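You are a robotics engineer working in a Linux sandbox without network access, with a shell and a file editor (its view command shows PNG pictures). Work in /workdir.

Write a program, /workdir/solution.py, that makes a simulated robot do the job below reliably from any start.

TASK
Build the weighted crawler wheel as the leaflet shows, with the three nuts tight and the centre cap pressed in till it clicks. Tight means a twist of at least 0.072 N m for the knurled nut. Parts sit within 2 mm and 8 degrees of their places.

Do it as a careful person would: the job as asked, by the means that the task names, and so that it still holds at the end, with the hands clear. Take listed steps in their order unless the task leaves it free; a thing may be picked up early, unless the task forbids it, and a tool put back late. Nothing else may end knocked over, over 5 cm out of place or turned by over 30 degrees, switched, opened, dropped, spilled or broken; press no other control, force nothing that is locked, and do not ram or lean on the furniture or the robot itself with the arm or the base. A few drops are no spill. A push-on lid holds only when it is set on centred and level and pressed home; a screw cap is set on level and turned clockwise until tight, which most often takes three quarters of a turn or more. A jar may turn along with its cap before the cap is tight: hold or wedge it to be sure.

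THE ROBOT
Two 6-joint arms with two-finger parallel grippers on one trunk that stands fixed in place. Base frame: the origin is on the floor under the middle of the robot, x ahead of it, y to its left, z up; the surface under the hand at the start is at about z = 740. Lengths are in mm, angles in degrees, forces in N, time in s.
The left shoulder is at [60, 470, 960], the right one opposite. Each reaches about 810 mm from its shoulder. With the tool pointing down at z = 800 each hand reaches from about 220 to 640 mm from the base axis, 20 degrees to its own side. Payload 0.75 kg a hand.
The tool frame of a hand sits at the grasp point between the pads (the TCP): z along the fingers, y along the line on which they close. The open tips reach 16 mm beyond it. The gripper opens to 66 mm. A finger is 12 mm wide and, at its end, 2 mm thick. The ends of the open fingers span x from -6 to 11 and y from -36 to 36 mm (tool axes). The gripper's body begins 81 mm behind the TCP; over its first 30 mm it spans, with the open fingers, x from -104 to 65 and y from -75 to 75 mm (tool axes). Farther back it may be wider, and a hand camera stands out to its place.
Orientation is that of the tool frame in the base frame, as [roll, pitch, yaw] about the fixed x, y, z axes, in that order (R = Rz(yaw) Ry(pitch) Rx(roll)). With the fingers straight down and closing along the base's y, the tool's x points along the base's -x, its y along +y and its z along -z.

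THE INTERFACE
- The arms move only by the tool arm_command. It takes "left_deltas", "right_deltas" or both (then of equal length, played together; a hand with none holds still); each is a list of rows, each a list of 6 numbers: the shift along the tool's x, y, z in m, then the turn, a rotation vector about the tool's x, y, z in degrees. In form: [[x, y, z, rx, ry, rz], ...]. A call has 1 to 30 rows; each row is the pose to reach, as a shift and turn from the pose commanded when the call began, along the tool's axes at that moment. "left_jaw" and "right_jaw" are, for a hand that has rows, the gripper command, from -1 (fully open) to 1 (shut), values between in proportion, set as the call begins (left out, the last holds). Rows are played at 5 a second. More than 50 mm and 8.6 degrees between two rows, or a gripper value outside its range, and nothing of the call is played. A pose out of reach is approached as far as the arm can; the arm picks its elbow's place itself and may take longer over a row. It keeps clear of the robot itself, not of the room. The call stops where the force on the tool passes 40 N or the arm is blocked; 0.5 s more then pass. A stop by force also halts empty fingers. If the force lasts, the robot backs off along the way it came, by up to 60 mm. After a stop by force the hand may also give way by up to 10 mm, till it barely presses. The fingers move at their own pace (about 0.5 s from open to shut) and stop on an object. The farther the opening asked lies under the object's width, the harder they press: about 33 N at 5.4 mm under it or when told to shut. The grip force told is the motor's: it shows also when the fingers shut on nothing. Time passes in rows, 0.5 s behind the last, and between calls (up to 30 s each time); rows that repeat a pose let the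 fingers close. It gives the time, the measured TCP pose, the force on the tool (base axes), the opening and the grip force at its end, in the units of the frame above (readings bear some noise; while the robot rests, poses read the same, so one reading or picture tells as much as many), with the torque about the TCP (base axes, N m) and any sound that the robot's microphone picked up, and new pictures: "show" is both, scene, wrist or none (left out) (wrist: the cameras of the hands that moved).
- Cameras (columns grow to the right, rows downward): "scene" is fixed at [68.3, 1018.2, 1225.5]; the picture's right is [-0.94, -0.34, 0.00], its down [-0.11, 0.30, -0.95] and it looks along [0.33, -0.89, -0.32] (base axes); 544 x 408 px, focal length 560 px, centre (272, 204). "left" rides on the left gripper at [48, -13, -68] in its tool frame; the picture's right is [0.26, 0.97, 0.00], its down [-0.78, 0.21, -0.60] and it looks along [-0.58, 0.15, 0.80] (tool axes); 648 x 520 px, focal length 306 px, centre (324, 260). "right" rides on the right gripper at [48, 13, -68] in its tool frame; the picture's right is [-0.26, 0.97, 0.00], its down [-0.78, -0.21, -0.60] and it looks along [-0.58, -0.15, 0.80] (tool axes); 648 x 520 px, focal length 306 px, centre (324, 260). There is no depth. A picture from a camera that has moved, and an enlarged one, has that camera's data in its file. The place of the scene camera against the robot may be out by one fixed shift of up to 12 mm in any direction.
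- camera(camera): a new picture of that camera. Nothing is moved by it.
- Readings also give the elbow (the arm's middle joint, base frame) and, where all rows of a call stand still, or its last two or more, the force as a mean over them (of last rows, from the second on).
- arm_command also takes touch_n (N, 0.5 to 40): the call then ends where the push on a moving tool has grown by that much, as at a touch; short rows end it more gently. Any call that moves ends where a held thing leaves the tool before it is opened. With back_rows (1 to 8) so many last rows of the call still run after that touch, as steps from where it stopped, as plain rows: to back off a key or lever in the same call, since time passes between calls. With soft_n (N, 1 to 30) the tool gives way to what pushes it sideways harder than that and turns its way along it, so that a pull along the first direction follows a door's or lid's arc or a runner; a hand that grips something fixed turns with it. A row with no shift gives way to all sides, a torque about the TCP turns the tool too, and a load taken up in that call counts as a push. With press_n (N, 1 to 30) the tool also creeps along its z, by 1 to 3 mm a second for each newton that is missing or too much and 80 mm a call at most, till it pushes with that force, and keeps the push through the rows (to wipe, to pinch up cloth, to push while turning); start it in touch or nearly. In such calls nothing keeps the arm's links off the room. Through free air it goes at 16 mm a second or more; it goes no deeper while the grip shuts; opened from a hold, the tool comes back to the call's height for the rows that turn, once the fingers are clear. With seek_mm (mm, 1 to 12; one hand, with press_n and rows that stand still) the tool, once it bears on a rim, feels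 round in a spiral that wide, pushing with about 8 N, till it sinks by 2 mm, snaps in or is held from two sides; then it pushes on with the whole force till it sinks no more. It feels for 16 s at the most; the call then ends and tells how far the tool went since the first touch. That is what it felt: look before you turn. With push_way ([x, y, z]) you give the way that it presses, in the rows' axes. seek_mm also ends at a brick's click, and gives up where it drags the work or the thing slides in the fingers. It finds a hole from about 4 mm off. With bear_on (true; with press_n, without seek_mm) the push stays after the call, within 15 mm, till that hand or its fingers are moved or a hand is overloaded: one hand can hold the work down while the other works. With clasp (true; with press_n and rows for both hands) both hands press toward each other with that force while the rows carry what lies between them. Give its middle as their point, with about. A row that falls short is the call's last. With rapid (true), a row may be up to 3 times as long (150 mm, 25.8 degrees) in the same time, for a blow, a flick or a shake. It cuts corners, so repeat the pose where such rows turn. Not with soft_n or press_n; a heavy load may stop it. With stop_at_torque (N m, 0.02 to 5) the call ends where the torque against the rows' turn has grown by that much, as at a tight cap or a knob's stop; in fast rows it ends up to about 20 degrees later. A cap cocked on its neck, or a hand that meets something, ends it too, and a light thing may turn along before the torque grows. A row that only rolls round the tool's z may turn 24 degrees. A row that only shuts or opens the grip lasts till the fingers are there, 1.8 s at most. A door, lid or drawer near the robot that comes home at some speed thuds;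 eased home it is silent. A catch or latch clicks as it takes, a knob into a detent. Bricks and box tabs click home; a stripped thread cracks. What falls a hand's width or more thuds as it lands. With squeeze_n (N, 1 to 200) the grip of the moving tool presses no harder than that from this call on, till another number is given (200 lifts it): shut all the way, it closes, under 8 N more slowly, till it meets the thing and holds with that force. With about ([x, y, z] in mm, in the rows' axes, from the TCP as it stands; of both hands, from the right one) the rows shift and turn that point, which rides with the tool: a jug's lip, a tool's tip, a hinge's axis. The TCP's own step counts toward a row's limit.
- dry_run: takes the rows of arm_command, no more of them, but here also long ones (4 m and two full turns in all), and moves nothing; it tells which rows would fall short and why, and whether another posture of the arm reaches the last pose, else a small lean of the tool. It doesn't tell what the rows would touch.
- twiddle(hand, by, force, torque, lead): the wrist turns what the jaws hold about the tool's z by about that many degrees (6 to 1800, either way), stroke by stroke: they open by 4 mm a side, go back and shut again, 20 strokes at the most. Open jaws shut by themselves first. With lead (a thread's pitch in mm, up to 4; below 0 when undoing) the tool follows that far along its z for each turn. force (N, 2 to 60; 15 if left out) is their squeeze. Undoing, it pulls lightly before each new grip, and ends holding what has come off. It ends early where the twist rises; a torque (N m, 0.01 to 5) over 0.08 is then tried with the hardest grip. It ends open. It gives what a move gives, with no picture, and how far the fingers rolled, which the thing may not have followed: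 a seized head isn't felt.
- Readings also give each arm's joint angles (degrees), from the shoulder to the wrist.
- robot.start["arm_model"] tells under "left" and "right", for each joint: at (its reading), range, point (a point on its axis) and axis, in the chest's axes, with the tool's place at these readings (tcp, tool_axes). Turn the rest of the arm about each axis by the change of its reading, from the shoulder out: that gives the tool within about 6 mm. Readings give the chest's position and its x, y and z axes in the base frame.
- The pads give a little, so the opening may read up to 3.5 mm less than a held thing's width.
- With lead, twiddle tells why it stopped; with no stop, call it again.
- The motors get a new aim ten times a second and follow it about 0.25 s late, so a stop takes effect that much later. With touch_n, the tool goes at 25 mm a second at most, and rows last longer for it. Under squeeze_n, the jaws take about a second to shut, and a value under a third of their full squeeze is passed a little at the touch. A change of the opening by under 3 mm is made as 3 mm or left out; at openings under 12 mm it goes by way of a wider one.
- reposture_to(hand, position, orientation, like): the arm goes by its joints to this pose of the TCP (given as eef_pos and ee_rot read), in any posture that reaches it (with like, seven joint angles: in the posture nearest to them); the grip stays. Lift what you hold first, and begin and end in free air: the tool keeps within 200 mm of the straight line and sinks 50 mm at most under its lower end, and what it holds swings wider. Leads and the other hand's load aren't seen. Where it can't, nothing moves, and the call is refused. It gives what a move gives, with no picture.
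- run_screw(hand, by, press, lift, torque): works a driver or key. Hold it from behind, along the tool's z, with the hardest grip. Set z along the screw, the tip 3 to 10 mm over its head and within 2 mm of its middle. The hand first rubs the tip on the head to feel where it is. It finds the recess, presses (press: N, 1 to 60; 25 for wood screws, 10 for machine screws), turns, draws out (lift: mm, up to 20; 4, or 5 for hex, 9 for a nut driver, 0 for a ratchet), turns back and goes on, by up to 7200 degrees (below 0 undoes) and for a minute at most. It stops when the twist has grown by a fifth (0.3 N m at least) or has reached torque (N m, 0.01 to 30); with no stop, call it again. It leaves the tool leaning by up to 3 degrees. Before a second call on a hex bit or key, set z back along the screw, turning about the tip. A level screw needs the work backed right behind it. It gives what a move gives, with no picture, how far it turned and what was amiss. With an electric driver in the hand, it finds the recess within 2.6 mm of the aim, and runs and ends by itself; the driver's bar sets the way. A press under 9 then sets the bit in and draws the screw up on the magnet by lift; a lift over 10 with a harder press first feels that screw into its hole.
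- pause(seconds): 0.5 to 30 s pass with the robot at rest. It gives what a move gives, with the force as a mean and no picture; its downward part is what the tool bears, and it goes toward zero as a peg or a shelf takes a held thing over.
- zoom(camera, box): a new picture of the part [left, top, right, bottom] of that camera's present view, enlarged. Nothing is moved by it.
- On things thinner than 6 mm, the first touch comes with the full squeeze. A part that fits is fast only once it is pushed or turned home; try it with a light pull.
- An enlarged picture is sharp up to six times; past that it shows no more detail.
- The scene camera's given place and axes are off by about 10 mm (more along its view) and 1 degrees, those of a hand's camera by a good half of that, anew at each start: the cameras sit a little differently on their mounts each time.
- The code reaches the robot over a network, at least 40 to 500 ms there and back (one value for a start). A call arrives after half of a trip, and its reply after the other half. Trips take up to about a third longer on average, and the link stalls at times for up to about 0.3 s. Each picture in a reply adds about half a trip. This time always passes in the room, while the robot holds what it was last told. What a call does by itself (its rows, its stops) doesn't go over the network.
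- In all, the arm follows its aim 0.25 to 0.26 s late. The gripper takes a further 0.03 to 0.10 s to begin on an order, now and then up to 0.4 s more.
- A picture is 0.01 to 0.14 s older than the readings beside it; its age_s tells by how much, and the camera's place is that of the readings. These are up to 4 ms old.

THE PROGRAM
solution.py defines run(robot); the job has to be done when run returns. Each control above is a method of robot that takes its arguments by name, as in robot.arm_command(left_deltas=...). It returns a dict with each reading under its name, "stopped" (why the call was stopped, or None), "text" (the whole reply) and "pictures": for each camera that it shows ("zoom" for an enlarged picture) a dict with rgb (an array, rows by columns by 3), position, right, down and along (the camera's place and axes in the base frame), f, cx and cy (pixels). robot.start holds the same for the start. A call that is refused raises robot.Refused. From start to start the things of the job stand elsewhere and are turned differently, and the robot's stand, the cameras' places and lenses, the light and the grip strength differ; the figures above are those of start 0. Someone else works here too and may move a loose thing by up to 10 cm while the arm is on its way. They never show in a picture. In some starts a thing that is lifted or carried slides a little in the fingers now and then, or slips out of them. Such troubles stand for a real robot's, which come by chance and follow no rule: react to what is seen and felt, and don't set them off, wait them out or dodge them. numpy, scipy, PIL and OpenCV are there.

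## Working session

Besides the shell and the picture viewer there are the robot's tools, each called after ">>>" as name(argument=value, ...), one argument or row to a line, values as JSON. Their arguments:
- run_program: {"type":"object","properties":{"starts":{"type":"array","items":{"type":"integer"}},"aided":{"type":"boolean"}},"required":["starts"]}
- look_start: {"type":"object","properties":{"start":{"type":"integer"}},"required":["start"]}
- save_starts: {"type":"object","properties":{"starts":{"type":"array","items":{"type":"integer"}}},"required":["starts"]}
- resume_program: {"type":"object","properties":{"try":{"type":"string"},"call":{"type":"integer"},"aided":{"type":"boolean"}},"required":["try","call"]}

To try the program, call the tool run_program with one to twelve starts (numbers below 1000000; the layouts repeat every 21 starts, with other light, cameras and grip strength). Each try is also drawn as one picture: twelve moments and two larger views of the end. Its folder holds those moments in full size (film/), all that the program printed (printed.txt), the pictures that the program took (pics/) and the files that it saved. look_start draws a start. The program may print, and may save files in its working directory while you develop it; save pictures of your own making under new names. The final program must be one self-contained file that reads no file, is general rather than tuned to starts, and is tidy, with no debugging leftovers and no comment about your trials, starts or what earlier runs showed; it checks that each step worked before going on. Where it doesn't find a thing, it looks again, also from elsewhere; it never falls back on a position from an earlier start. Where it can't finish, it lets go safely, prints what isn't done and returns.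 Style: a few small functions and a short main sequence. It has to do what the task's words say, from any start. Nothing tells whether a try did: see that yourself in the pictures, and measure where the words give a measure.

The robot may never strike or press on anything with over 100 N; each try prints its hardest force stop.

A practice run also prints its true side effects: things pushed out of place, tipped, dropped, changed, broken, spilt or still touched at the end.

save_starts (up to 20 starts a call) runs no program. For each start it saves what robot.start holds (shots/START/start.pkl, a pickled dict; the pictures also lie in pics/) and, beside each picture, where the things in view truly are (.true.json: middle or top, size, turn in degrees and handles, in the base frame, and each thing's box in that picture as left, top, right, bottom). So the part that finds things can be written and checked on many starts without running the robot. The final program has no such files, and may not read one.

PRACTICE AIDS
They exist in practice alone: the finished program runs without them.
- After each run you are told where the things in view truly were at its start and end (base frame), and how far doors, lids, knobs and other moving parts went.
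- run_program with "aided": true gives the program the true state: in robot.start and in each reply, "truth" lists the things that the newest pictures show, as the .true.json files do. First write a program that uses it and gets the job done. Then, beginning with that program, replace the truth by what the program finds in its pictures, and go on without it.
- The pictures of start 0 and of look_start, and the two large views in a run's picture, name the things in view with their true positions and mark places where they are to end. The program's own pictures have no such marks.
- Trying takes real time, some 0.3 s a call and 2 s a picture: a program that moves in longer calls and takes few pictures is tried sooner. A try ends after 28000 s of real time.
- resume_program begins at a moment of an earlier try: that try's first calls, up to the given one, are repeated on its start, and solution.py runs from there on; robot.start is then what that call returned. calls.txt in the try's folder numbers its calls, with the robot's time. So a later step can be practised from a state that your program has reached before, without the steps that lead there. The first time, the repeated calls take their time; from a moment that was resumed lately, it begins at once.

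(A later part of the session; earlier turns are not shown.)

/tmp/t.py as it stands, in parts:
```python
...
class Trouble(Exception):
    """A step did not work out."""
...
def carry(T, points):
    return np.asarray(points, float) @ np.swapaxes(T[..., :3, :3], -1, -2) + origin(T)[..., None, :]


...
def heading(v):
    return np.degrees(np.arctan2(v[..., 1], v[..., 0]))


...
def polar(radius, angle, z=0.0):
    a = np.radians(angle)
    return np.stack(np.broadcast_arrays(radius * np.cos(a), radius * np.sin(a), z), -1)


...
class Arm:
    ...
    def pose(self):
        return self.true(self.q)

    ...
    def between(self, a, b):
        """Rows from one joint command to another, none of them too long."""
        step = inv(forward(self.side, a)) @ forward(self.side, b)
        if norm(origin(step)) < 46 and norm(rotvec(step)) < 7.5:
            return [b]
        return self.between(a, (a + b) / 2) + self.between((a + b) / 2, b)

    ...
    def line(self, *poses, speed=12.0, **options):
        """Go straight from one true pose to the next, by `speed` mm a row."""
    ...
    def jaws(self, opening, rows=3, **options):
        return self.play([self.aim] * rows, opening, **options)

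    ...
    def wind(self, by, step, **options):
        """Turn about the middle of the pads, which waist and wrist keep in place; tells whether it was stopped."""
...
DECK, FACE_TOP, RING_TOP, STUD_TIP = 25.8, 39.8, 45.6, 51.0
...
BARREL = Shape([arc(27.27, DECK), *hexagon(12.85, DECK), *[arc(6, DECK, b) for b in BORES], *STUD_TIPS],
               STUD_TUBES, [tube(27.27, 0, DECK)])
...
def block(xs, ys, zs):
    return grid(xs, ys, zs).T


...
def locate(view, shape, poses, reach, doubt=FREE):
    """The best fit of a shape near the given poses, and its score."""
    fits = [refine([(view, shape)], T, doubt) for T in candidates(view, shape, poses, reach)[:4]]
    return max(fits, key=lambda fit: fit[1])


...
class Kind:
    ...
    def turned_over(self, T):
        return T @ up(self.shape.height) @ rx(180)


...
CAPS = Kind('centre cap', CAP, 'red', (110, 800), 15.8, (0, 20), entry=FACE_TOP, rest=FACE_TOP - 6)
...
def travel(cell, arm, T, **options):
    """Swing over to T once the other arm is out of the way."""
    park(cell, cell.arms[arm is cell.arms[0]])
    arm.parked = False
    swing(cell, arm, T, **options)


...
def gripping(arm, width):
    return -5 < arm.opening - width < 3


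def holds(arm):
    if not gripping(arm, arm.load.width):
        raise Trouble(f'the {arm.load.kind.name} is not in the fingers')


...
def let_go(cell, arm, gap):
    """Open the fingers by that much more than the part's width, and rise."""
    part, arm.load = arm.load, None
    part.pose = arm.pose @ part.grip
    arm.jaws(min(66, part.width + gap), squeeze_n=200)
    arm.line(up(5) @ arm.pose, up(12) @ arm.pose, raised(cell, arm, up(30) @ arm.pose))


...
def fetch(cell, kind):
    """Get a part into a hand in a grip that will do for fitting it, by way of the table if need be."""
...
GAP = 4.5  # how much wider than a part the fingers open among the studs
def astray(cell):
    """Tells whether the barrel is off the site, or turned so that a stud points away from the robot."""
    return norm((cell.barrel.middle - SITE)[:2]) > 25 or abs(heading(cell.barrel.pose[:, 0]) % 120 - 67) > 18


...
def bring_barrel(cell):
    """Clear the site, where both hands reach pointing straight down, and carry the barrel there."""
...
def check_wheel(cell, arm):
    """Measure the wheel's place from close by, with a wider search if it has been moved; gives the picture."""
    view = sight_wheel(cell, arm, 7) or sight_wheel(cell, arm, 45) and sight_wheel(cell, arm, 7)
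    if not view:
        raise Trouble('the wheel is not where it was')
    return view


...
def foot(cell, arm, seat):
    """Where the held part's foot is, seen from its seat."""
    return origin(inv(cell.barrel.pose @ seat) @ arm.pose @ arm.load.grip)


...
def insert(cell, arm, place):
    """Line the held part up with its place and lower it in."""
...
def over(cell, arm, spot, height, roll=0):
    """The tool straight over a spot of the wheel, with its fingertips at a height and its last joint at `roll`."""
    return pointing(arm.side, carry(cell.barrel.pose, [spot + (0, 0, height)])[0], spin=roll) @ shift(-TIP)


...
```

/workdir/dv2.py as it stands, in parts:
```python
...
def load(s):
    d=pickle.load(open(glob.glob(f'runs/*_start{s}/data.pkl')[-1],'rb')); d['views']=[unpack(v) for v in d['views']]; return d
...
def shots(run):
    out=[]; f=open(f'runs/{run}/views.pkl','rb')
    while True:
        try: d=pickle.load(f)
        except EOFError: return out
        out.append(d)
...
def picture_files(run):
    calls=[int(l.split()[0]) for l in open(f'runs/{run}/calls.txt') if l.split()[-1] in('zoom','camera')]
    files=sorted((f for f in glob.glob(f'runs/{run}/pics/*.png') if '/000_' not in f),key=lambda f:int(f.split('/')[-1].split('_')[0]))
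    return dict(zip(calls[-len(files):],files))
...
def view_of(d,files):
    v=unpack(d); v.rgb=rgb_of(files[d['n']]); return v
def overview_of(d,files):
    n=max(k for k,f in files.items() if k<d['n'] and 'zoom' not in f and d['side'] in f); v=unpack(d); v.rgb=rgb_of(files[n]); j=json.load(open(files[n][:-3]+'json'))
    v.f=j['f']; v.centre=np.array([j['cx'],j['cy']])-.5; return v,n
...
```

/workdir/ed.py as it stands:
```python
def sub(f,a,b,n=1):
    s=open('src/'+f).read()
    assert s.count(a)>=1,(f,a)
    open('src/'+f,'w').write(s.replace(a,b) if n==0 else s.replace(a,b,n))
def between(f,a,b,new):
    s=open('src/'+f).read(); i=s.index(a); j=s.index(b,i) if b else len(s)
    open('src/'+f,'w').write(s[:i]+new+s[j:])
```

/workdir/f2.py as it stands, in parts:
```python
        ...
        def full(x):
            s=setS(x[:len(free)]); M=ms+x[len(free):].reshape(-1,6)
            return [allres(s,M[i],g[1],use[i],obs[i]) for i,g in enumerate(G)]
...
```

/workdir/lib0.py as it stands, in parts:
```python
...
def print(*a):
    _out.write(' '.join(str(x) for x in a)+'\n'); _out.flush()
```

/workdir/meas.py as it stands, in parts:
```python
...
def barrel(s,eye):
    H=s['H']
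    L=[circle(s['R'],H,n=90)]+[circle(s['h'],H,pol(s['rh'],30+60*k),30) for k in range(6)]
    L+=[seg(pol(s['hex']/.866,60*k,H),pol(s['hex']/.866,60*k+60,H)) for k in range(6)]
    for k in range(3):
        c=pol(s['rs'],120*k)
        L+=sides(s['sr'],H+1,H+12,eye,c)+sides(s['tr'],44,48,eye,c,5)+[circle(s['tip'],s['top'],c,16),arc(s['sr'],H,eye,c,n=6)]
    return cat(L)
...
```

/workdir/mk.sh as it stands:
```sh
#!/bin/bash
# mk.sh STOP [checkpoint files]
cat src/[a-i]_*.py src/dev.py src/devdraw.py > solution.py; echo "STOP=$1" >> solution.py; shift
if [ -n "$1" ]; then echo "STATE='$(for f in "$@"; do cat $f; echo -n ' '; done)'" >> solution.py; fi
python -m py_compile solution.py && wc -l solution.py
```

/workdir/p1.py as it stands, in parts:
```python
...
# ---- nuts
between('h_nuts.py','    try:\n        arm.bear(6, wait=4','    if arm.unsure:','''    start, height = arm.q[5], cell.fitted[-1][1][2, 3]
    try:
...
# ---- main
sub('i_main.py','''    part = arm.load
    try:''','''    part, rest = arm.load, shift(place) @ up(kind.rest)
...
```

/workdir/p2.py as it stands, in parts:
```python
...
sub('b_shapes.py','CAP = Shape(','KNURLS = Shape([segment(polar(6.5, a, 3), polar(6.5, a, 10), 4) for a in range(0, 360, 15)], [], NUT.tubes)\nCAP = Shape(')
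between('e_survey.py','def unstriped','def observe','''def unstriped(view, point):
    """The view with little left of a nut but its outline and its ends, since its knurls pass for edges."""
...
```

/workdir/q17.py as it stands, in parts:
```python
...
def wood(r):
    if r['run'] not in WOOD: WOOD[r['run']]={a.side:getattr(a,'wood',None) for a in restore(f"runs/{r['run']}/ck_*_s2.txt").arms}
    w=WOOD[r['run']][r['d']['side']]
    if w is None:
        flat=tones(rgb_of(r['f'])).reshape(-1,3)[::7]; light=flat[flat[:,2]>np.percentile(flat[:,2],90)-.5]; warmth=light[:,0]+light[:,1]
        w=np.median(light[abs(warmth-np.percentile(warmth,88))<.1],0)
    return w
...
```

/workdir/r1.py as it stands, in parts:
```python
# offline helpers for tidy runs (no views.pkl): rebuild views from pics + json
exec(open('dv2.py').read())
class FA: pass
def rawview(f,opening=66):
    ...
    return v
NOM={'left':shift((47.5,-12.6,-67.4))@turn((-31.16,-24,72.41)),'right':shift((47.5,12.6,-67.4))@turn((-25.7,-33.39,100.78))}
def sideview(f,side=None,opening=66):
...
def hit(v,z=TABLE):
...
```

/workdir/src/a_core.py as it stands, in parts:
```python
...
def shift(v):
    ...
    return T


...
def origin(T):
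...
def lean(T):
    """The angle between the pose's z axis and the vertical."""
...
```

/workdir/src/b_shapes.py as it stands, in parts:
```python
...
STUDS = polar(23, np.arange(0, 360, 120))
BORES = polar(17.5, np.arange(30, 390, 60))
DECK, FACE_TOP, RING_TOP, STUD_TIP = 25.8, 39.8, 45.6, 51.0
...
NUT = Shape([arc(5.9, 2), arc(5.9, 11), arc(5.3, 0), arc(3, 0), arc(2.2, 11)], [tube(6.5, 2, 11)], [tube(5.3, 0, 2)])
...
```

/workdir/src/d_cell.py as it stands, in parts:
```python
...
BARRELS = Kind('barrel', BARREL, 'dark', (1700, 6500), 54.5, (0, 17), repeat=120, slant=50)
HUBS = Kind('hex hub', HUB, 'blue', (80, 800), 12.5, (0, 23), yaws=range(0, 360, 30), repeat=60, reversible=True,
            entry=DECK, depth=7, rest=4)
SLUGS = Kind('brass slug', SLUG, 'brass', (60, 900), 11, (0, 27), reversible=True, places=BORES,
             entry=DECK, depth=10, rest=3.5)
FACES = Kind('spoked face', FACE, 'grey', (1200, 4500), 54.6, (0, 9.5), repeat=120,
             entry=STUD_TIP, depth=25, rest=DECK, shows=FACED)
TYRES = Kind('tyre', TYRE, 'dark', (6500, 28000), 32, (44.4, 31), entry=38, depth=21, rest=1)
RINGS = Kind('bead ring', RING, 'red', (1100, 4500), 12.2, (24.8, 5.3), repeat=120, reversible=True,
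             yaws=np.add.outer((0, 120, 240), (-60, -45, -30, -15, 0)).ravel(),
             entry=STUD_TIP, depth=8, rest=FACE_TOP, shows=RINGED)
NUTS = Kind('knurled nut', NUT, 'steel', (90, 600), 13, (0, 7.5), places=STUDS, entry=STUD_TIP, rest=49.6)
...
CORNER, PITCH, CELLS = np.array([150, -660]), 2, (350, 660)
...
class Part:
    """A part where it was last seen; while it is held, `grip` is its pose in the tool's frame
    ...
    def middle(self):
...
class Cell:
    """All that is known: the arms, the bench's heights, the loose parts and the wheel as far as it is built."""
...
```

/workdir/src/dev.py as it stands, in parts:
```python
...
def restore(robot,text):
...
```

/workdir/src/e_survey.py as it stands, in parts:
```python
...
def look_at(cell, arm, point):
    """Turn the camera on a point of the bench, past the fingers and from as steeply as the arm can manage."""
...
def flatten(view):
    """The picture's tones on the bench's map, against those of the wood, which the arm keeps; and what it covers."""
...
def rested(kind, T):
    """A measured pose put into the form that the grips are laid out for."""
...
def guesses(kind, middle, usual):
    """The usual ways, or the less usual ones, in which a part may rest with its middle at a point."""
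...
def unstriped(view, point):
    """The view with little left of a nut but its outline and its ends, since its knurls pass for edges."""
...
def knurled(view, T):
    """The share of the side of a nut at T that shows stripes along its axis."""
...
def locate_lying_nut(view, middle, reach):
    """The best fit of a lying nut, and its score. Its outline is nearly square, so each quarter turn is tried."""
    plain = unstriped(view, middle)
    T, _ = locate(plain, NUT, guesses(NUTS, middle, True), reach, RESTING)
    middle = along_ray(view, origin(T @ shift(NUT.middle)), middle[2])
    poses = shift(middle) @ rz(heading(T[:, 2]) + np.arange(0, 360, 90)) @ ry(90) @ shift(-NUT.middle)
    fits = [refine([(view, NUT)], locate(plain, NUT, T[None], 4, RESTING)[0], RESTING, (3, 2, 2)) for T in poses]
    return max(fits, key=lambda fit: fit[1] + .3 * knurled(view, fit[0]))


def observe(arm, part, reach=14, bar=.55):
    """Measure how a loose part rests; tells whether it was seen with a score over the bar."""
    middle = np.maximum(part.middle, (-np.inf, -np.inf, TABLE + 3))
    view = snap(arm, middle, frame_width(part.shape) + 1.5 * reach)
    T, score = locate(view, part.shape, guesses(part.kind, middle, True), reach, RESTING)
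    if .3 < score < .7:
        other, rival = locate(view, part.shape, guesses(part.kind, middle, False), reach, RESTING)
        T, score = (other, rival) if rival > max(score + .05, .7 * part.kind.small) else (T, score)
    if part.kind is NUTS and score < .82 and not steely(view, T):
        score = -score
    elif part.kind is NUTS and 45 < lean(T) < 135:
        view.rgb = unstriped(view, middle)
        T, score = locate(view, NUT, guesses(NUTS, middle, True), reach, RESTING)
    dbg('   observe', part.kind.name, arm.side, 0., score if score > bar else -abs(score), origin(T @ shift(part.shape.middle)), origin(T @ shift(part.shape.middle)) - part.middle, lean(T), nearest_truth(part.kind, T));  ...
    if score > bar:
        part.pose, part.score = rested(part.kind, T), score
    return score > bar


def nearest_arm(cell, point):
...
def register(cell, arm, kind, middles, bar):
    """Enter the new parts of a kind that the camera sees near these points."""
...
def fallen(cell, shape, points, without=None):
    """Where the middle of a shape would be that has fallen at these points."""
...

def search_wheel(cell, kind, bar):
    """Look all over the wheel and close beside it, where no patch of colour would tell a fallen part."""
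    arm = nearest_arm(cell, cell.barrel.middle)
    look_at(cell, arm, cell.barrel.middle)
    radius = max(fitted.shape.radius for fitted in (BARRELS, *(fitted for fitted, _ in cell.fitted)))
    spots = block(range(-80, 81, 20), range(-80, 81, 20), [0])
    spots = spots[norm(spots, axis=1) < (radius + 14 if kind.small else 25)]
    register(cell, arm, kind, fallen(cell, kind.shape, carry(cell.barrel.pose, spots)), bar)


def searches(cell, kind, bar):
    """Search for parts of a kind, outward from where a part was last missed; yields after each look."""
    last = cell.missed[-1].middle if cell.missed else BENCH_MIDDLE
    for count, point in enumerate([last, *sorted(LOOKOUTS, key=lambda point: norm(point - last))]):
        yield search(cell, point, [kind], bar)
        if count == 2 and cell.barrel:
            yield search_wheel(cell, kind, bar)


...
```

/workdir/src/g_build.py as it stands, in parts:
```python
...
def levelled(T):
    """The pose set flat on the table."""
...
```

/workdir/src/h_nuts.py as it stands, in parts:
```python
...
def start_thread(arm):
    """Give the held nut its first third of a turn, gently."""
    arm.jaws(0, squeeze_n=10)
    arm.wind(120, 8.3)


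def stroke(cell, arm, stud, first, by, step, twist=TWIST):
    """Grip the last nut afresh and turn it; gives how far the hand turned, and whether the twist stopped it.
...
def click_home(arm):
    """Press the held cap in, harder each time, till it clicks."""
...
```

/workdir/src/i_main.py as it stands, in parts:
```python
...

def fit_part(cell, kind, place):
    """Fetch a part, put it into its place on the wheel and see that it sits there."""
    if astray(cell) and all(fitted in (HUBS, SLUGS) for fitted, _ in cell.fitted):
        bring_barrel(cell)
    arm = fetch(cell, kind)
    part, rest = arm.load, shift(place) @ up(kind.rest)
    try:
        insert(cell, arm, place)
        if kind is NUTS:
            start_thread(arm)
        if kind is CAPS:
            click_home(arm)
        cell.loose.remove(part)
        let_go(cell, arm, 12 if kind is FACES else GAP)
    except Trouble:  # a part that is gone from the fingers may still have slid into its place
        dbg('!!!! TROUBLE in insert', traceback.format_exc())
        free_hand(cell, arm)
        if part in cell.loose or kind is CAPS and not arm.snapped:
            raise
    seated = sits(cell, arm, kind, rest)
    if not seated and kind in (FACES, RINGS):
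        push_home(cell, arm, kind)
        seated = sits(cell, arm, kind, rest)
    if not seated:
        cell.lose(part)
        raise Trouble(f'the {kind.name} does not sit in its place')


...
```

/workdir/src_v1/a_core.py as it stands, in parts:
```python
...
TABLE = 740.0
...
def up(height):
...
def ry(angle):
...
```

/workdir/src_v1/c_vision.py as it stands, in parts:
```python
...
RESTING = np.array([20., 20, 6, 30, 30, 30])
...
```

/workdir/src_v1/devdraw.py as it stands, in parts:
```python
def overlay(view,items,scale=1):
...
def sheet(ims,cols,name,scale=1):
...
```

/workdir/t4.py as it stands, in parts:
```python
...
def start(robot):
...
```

```bash
cd /workdir && cat > p3.py <<'E'
exec(open('ed.py').read())
sub('e_survey.py','''    return max(fits, key=lambda fit: fit[1] + .3 * knurled(view, fit[0]))
''','''    return max(((T, score - .5 * (1 - knurled(view, T))) for T, score in fits), key=lambda fit: fit[1])
''')
sub('e_survey.py','''        view.rgb = unstriped(view, middle)
        T, score = locate(view, NUT, guesses(NUTS, middle, True), reach, RESTING)
''','''        T, score = locate_lying_nut(view, middle, reach)
''')
E
python p3.py; cat > r11.py <<'E'
exec(open('r1.py').read())
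import re,collections,sys
res=[]
def dbg(*a): res.append(a)
rows=[]
for run in sorted(glob.glob('runs/03[05]_*'))[int(sys.argv[1])::2]:
    run=run[5:]
    L=open(f'runs/{run}/dbg.txt').read().split('\n'); S={d['n']:d for d in shots(run)}; F=picture_files(run)
    cks=sorted(glob.glob(f'runs/{run}/ck_*_s2.txt'))
    if not cks: continue
    c=restore(cks[0]); wood={a.side:getattr(a,'wood',None) for a in c.arms}
    for l in L:
        m=re.match(r'\[(\d+) .*observe knurled nut (\w+) \S+ (\S+) \[(.*?)\] \[(.*?)\] (\S+) T (?:none|\[(.*)\] d(\d+) tilt (\d+) yaw (\S+))',l)
        if not m or int(m[1]) not in S or run=='030_start124' and int(m[1])>700: continue
        d=S[int(m[1])]; v=view_of(d,F)
        if wood[m[2]] is None: o,_=overview_of(d,F); flatten(o); v.arm.wood=o.arm.wood
        else: v.arm.wood=wood[m[2]]
        g=np.array(m[4].split(),float)-np.array(m[5].split(),float); p=Part(NUTS,shift(g-NUT.middle)); snap=lambda *a: v
        observe(v.arm,p,15,.0); s=res[-1][4]; far=norm(origin(v.camera)-g)>250
        real=m[7] and norm((np.array(eval(m[7]))-g)[:2])<22
        rival=0
        if real and int(m[9])<20: rival=locate(v,NUT,(shift(p.middle)@ry(180)@shift(-NUT.middle))[None],4,RESTING)[1]
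        rows.append((run,int(m[1]),far,('lying' if int(m[9])>45 else 'upright') if real else 'phantom',float(m[3]),s,res[-1][7],rival))
pickle.dump(rows,open('nutobs%s.pkl'%sys.argv[1],'wb'))
E
time (python r11.py 0 & python r11.py 1; wait); python - <<'E'
import pickle,numpy as np
np.set_printoptions(precision=2,suppress=True,linewidth=200)
rows=pickle.load(open('/workdir/nutobs0.pkl','rb'))+pickle.load(open('/workdir/nutobs1.pkl','rb'))
for far in (True,False):
    for k in ('lying','upright','phantom'):
        R=[r for r in rows if r[2]==far and r[3]==k]; s=np.sort([r[5] for r in R])
        print('far' if far else 'near',k,len(R),s[:12] if k!='phantom' else s[::-1][:15])
        if k=='upright': print('    upright-rival',np.sort([r[5]-r[7] for r in R])[:12],'rival max',np.sort([r[7] for r in R])[-5:])
print([r for r in rows if r[3]=='phantom' and r[5]>.6])
print([r for r in rows if r[3]=='lying' and r[5]<.69])
E
```

```text
far lying 11 [0.81 0.82 0.84 0.84 0.84 0.85 0.86 0.91 0.93 0.93 0.94]
far upright 67 [0.74 0.77 0.77 0.79 0.8  0.8  0.81 0.81 0.81 0.81 0.81 0.82]
    upright-rival [0.24 0.25 0.25 0.25 0.25 0.25 0.26 0.26 0.26 0.26 0.27 0.27] rival max [0.58 0.58 0.59 0.59 0.59]
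far phantom 178 [0.64 0.6  0.59 0.54 0.49 0.48 0.4  0.37 0.37 0.37 0.35 0.35 0.35 0.34 0.33]
near lying 26 [0.71 0.76 0.77 0.79 0.8  0.81 0.83 0.84 0.85 0.85 0.86 0.87]
near upright 79 [0.7  0.71 0.71 0.71 0.72 0.72 0.72 0.73 0.74 0.74 0.74 0.74]
    upright-rival [0.15 0.19 0.21 0.22 0.23 0.24 0.24 0.25 0.25 0.25 0.26 0.27] rival max [0.58 0.58 0.59 0.62 0.63]
near phantom 5 [-0.   -0.34 -0.56 -0.59 -0.61]
[('035_start130', 88, np.True_, 'phantom', -0.66, np.float32(0.63599145), np.float64(90.6066882927929), 0)]
[]
real	1m42.367s
user	3m1.128s
sys	0m0.431s
```

```bash
cd /workdir && cat > r12.py <<'E'
exec(open('r1.py').read())
R='runs/037_start1027/pics/'; W=pickle.load(open('w1027.pkl','rb'))
base=[(HUBS,up(4))]+[(SLUGS,shift(b)@up(3.5)) for b in BORES]+[(FACES,up(DECK)),(TYRES,up(1)),(RINGS,up(FACE_TOP)),(NUTS,shift(STUDS[0])@up(RING_TOP))]
wood={}
for side in NOM:
    o=sideview(sorted(glob.glob(R+'*_%s.png'%side),key=lambda f:int(f.split('/')[-1].split('_')[0]))[-1]); flatten(o); wood[side]=o.arm.wood
res=[]
def dbg(*a): res.append(a)
ims=[]
for n,side in ((542,'right'),(545,'left'),(552,'left'),(554,'left'),(563,'left'),(573,'left'),(581,'left'),(592,'left')):
    c=Cell.__new__(Cell); c.loose=[]; c.fitted=base; c.ground=np.full(CELLS,TABLE,np.float32); c.barrel=Part(BARRELS,levelled(W[n]))
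    v=sideview(R+'%d_zoom.png'%n,side); v.opening=None; v.arm.wood=wood[side]; v.camera=levelled(W[n])@inv(W[n])@v.camera
    snap=lambda *a: v; look_at=lambda *a: None; nearest_arm=lambda *a: v.arm; res.clear(); t=time.time()
    search_wheel(c,NUTS,.69)
    print(n,'%.0fs'%(time.time()-t),len(res),[(p.middle.round(),round(p.score,2),round(lean(p.pose))) for p in c.loose],'others',sorted(((round(abs(float(r[4])),2)*(1 if r[4]>0 else -1),tuple(origin(inv(c.barrel.pose)@shift(r[5])).round().astype(int).tolist())) for r in res),key=lambda x:-abs(x[0]))[:7])
    ims.append(overlay(v,[(NUT,p.pose) for p in c.loose]))
sheet(ims,4,'v/a.png',.6)
E
python r12.py
```

```text
542 18s 45 [(array([356.,  42., 778.]), np.float32(0.7), 93), (array([367.,  63., 746.]), np.float32(0.71), 93)] others [(0.78, (23, 0, 53)), (0.75, (-17, 33, 47)), (0.75, (-17, 33, 47)), (0.74, (23, 4, 46)), (-0.73, (-1, -26, 52)), (0.71, (-32, 67, 6)), (0.71, (23, -2, 56))]
545 19s 45 [(array([260.,   7., 745.]), np.float32(0.92), 89), (array([355.,  46., 797.]), np.float32(0.81), 94), (array([363.,  74., 751.]), np.float32(0.82), 86), (array([391.,  -3., 784.]), np.float32(0.91), 99)] others [(0.92, (-31, -72, 5)), (0.91, (23, 1, 51)), (0.91, (49, 33, 44)), (0.9, (24, -1, 60)), (0.87, (23, 0, 52)), (0.86, (49, 35, 39)), (0.82, (-31, 51, 11))]
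552 27s 45 [(array([352.,  51., 786.]), np.float32(0.91), 72)] others [(0.95, (22, 0, 55)), (0.95, (23, 0, 53)), (0.95, (23, 0, 53)), (0.91, (-25, 28, 46)), (0.91, (-25, 28, 46)), (-0.67, (-19, -13, 65)), (-0.65, (-19, -13, 64))]
554 18s 45 [(array([251.,  42., 745.]), np.float32(0.78), 121), (array([270.,  31., 779.]), np.float32(0.8), 91), (array([337.,  61., 787.]), np.float32(0.85), 72), (array([340.,  91., 742.]), np.float32(0.72), 103)] others [(0.89, (23, 0, 52)), (0.85, (-25, 28, 47)), (0.81, (24, 0, 59)), (0.8, (-44, -43, 39)), (0.78, (-65, -51, 5)), (-0.78, (-25, 61, 40)), (0.73, (-32, 33, 32))]
563 27s 45 [(array([293.,  12., 748.]), np.float32(0.82), 67), (array([369.,  56., 793.]), np.float32(0.8), 99)] others [(0.91, (23, -1, 56)), (0.91, (23, 0, 54)), (0.9, (24, 0, 53)), (0.82, (-26, -61, 8)), (0.8, (-23, 27, 53)), (0.79, (-24, 27, 55)), (0.77, (-15, 43, 3))]
573 24s 45 [(array([373.,  52., 787.]), np.float32(0.8), 89)] others [(0.89, (23, 0, 53)), (0.89, (24, 0, 52)), (0.88, (23, 0, 55)), (0.8, (-22, 28, 47)), (-0.71, (-21, -62, 40)), (-0.68, (-9, -23, 51)), (-0.67, (-9, -23, 53))]
581 27s 45 [(array([369.,  45., 786.]), np.float32(0.89), 72)] others [(0.97, (23, 0, 52)), (0.96, (23, 0, 53)), (0.89, (-23, 29, 46)), (-0.67, (-19, -15, 60)), (-0.67, (-19, -15, 60)), (-0.66, (15, -10, 58)), (-0.63, (-7, -23, 47))]
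592 18s 45 [(array([370.,  74., 749.]), np.float32(0.78), 99), (array([368.,  46., 790.]), np.float32(0.8), 95), (array([400., -14., 779.]), np.float32(0.76), 100)] others [(0.91, (53, 41, 13)), (0.9, (25, 0, 59)), (0.85, (-37, 46, 12)), (0.8, (-18, 30, 50)), (0.79, (-18, 30, 50)), (0.79, (-18, 30, 50)), (0.78, (-42, 44, 9))]
```

View /workdir/v/a.png

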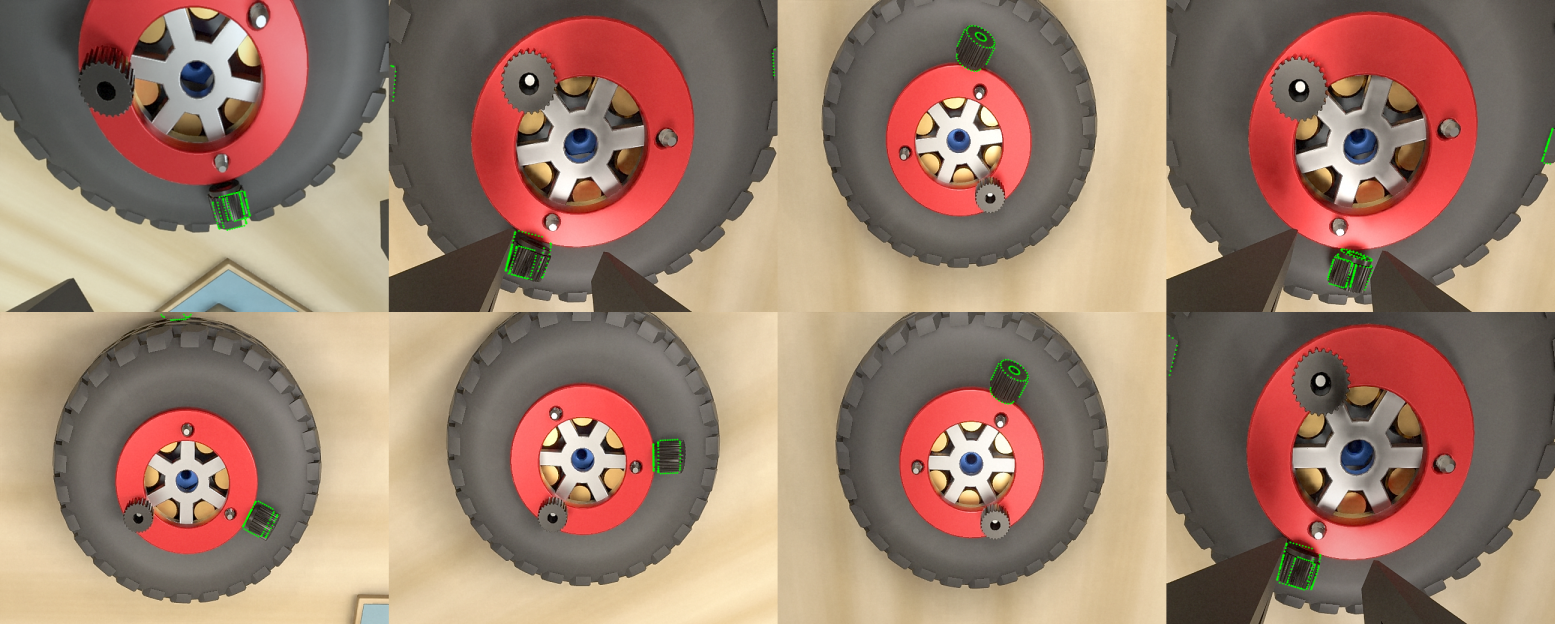

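```bash
cd /workdir && cat > p4.py <<'E'
exec(open('ed.py').read())
between('e_survey.py','def search_wheel','def searches','''def search_wheel(cell, kind, bar):
    """Look all over the wheel, where no patch of colour would tell a fallen part."""
    arm = nearest_arm(cell, cell.barrel.middle)
    look_at(cell, arm, cell.barrel.middle)
    radius = max([BARREL.radius] + [fitted.shape.radius for fitted, _ in cell.fitted if kind.small])
    spots = block(range(-54, 55, 18), range(-54, 55, 18), [0])
    spots = carry(cell.barrel.pose, spots[norm(spots, axis=1) < radius - 4])
    register(cell, arm, kind, fallen(cell, kind.shape, spots), bar)


''')
sub('h_nuts.py','''    """Give the held nut its first third of a turn, gently."""
    arm.jaws(0, squeeze_n=10)
    arm.wind(120, 8.3)
''','''    """Give the held nut its first third of a turn, gently; the fingers may well slip off it."""
    with suppress(Trouble):
        arm.jaws(0, squeeze_n=10)
        arm.wind(120, 8.3)
''')
between('i_main.py','def fit_part','    seated = sits(cell, arm, kind, rest)\n    if not seated and','''def put_in(cell, arm, place):
    """Put the held part into its place and let go of it."""
    part, kind = arm.load, arm.load.kind
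    try:
        insert(cell, arm, place)
        if kind is NUTS:
            start_thread(arm)
        if kind is CAPS:
            click_home(arm)
    except Trouble:  # a part that has left the fingers over its place may still have slid in
        dbg('!!!! TROUBLE in insert', traceback.format_exc())
        if gripping(arm, part.width) or norm(foot(cell, arm, shift(place))[:2]) > 5 or kind is CAPS and not arm.snapped:
            raise
    cell.loose.remove(part)
    with suppress(Trouble):
        let_go(cell, arm, 12 if kind is FACES else GAP)


def fit_part(cell, kind, place):
    """Fetch a part, put it into its place on the wheel and see that it sits there."""
    if astray(cell) and all(fitted in (HUBS, SLUGS) for fitted, _ in cell.fitted):
        bring_barrel(cell)
    arm = fetch(cell, kind)
    part, rest = arm.load, shift(place) @ up(kind.rest)
    put_in(cell, arm, place)
''')
E
python p4.py && python fin.py /tmp/t.py && cat > faults.py <<'E'

# ---- deliberate mishaps, to exercise the recoveries (development only)
import random
_F=dict(threads=0,fake=0,flip=True,drops=None,rng=None)
_start_thread,_sits,_observe,_put_down,_pick,_plan,_run=start_thread,sits,observe,put_down,pick,plan,run
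for _k in (HUBS,SLUGS,NUTS,CAPS): _k.plain=_k.costs; _k.costs=_k.costs-400*(_k.spans!=_k.width)*1.
def start_thread(arm):
    _F['threads']+=1
    if _F['threads'] in (1,3):
        out=origin(arm.pose@arm.load.grip)-_F['cell'].barrel.middle; a=heading(out)+(_F['rng'].uniform(-70,70) if _F['threads']==1 else 0); r=4.5 if _F['threads']==1 else 9
        dbg('@@@@ nut released off the stud',r,a-heading(out)); arm.line(up(7)@arm.pose,shift(polar(r,a,7))@arm.pose); _F['fake']=_F['threads']==3
    else: _start_thread(arm)
def sits(cell,arm,kind,rest):
    if _F['fake']:
        _F['fake']=0; dbg('@@@@ false sits'); cell.fitted.append((kind,rest)); return True
    return _sits(cell,arm,kind,rest)
def observe(arm,part,reach=14,bar=.55):
    seen=_observe(arm,part,reach,bar)
    if seen and part.kind is NUTS and _F['flip'] and _F['threads']>=3 and bar==.55 and 45<lean(part.pose)<135:
        part.pose=rested(NUTS,NUTS.turned_over(part.pose)); part.flipped=True; dbg('@@@@ belief flipped')
    return seen
def put_down(cell,arm,spots=None):
    part=arm.load; _put_down(cell,arm,spots)
    if part.kind.small and part.width!=part.kind.width: part.kind.costs=part.kind.plain; dbg('@@@@ end grip done')
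    if getattr(part,'flipped',0) and lean(part.pose)<20: _F['flip']=False; part.flipped=False; dbg('@@@@ stood upside down')
def pick(cell,part):
    _F['cell']=cell
    if lean(part.pose)<45 and part.kind.small: keep,part.kind.costs=part.kind.costs,part.kind.plain
    else: keep=None
    try: r=_pick(cell,part)
    finally:
        if keep is not None: part.kind.costs=keep
    if part.kind in _F['drops'] and (r[1] or part.kind is BARRELS):
        _F['drops'].remove(part.kind); arm=r[0]; dbg('@@@@ dropped',part.kind.name)
        arm.jaws(min(66,part.width+3),rows=1); arm.jaws(0); holds(arm)
    return r
def tighten(cell,stud):
    arm=nearest_arm(cell,carry(cell.barrel.pose,[stud])[0])
    travel(cell,arm,over(cell,arm,stud,STUD_TIP+14,-125),opening=24); check_wheel(cell,arm)
    stroke(cell,arm,stud,-125,245,8.3)
    if not _F.get('again') and len([k for k,_ in cell.fitted if k is NUTS])==3: _F['again']=1; raise Trouble('@@@@ pretend')
def plan():
    s=_plan(); return s[:6]+s[10:]
def run(robot):
    _F['rng']=random.Random(str(robot.start['left_eef_pos'])+str(robot.start['right_eef_pos'])); _F['drops']=_F['rng'].sample([BARRELS,HUBS,SLUGS,FACES,TYRES,RINGS,CAPS],3)
    _run(robot)
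E
./mk.sh 99 && cat faults.py >> solution.py && python -m py_compile solution.py; cat src/i_main.py
```

```text
unused top: ['run']
unused in Trouble [] set()
unused in Arm [] set()
unused in Shape [] set()
unused in View [] set()
unused in Kind [] set()
unused in Part [] set()
unused in Cell [] set()
UNDEFINED line {'speed'}
1724 lines; longest 120 [] functions 170
1827 solution.py


# ---------------------------------------------------------------- the job

def put_in(cell, arm, place):
    """Put the held part into its place and let go of it."""
    part, kind = arm.load, arm.load.kind
    try:
        insert(cell, arm, place)
        if kind is NUTS:
            start_thread(arm)
        if kind is CAPS:
            click_home(arm)
    except Trouble:  # a part that has left the fingers over its place may still have slid in
        dbg('!!!! TROUBLE in insert', traceback.format_exc())
        if gripping(arm, part.width) or norm(foot(cell, arm, shift(place))[:2]) > 5 or kind is CAPS and not arm.snapped:
            raise
    cell.loose.remove(part)
    with suppress(Trouble):
        let_go(cell, arm, 12 if kind is FACES else GAP)


def fit_part(cell, kind, place):
    """Fetch a part, put it into its place on the wheel and see that it sits there."""
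    if astray(cell) and all(fitted in (HUBS, SLUGS) for fitted, _ in cell.fitted):
        bring_barrel(cell)
    arm = fetch(cell, kind)
    part, rest = arm.load, shift(place) @ up(kind.rest)
    put_in(cell, arm, place)
    seated = sits(cell, arm, kind, rest)
    if not seated and kind in (FACES, RINGS):
        push_home(cell, arm, kind)
        seated = sits(cell, arm, kind, rest)
    if not seated:
        cell.lose(part)
        raise Trouble(f'the {kind.name} does not sit in its place')


def fit_nut(cell, stud):
    """Put a nut on a stud, unless one still sits there from the last try, and make it tight."""
    kind, rest = cell.fitted[-1]
    if kind is not NUTS or norm((origin(rest) - stud)[:2]) > 1:
        fit_part(cell, NUTS, stud)
    elif not sits(cell, nearest_arm(cell, cell.barrel.middle), *cell.fitted.pop()):
        cell.lose(Part(NUTS, cell.barrel.pose @ rest))
        raise Trouble('a nut has come off its stud')
    tighten(cell, stud)


def recover(cell):
    """After a setback, empty the hands, make sure of the wheel's place and look for what has gone missing."""
    for arm in cell.arms:
        free_hand(cell, arm)
    if len({s[0] for s in cell.sightings}) == 2:
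        find_wheel(cell)
    if cell.wanted:
        find_again(cell)


def attempt(cell, name, step, *arguments):
    """Do a step, with up to nine more tries; tells whether it was done."""
    for tries in range(10):
        try:
            if tries:
                recover(cell)
            step(cell, *arguments)
            return True
        except FAULTS as fault:
            dbg('!!!! TROUBLE', fault, traceback.format_exc())
            print(f'Could not {name}: {fault}.')
            cell.setbacks += 1
    return False


def plan():
    """The steps in the leaflet's order, each as its name, its function and the function's arguments."""
    steps = [('learn the arms', learn_arms), ('find the parts', survey), ('set the barrel up', bring_barrel)]
    for kind in HUBS, SLUGS, FACES, TYRES, RINGS:
        steps += [(f'fit a {kind.name}', fit_part, kind, place) for place in kind.places]
    steps += [('fit a nut and tighten it', fit_nut, stud) for stud in STUDS]
    return steps + [('press the centre cap in', fit_part, CAPS, CAPS.places[0])]


def stand_clear(cell):
    """Put down whatever is still held, and take both hands away from the work."""
    for arm, action in product(cell.arms, (free_hand, park)):
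        with suppress(*FAULTS):
            action(cell, arm)


def run(robot):
    cell, steps = Cell(robot), plan()
    while steps and attempt(cell, *steps[0]):
        steps.pop(0)
    stand_clear(cell)
    print('Not done: ' + '; '.join(step[0] for step in steps) if steps else 'The wheel is built.')
```

```bash
cd /workdir && sed -i 's/    if cell.wanted:$/    if cell.wanted in BY_SIZE:/' src/i_main.py && ./mk.sh 99 && cat faults.py >> solution.py && python -m py_compile solution.py
```

```text
1827 solution.py
```

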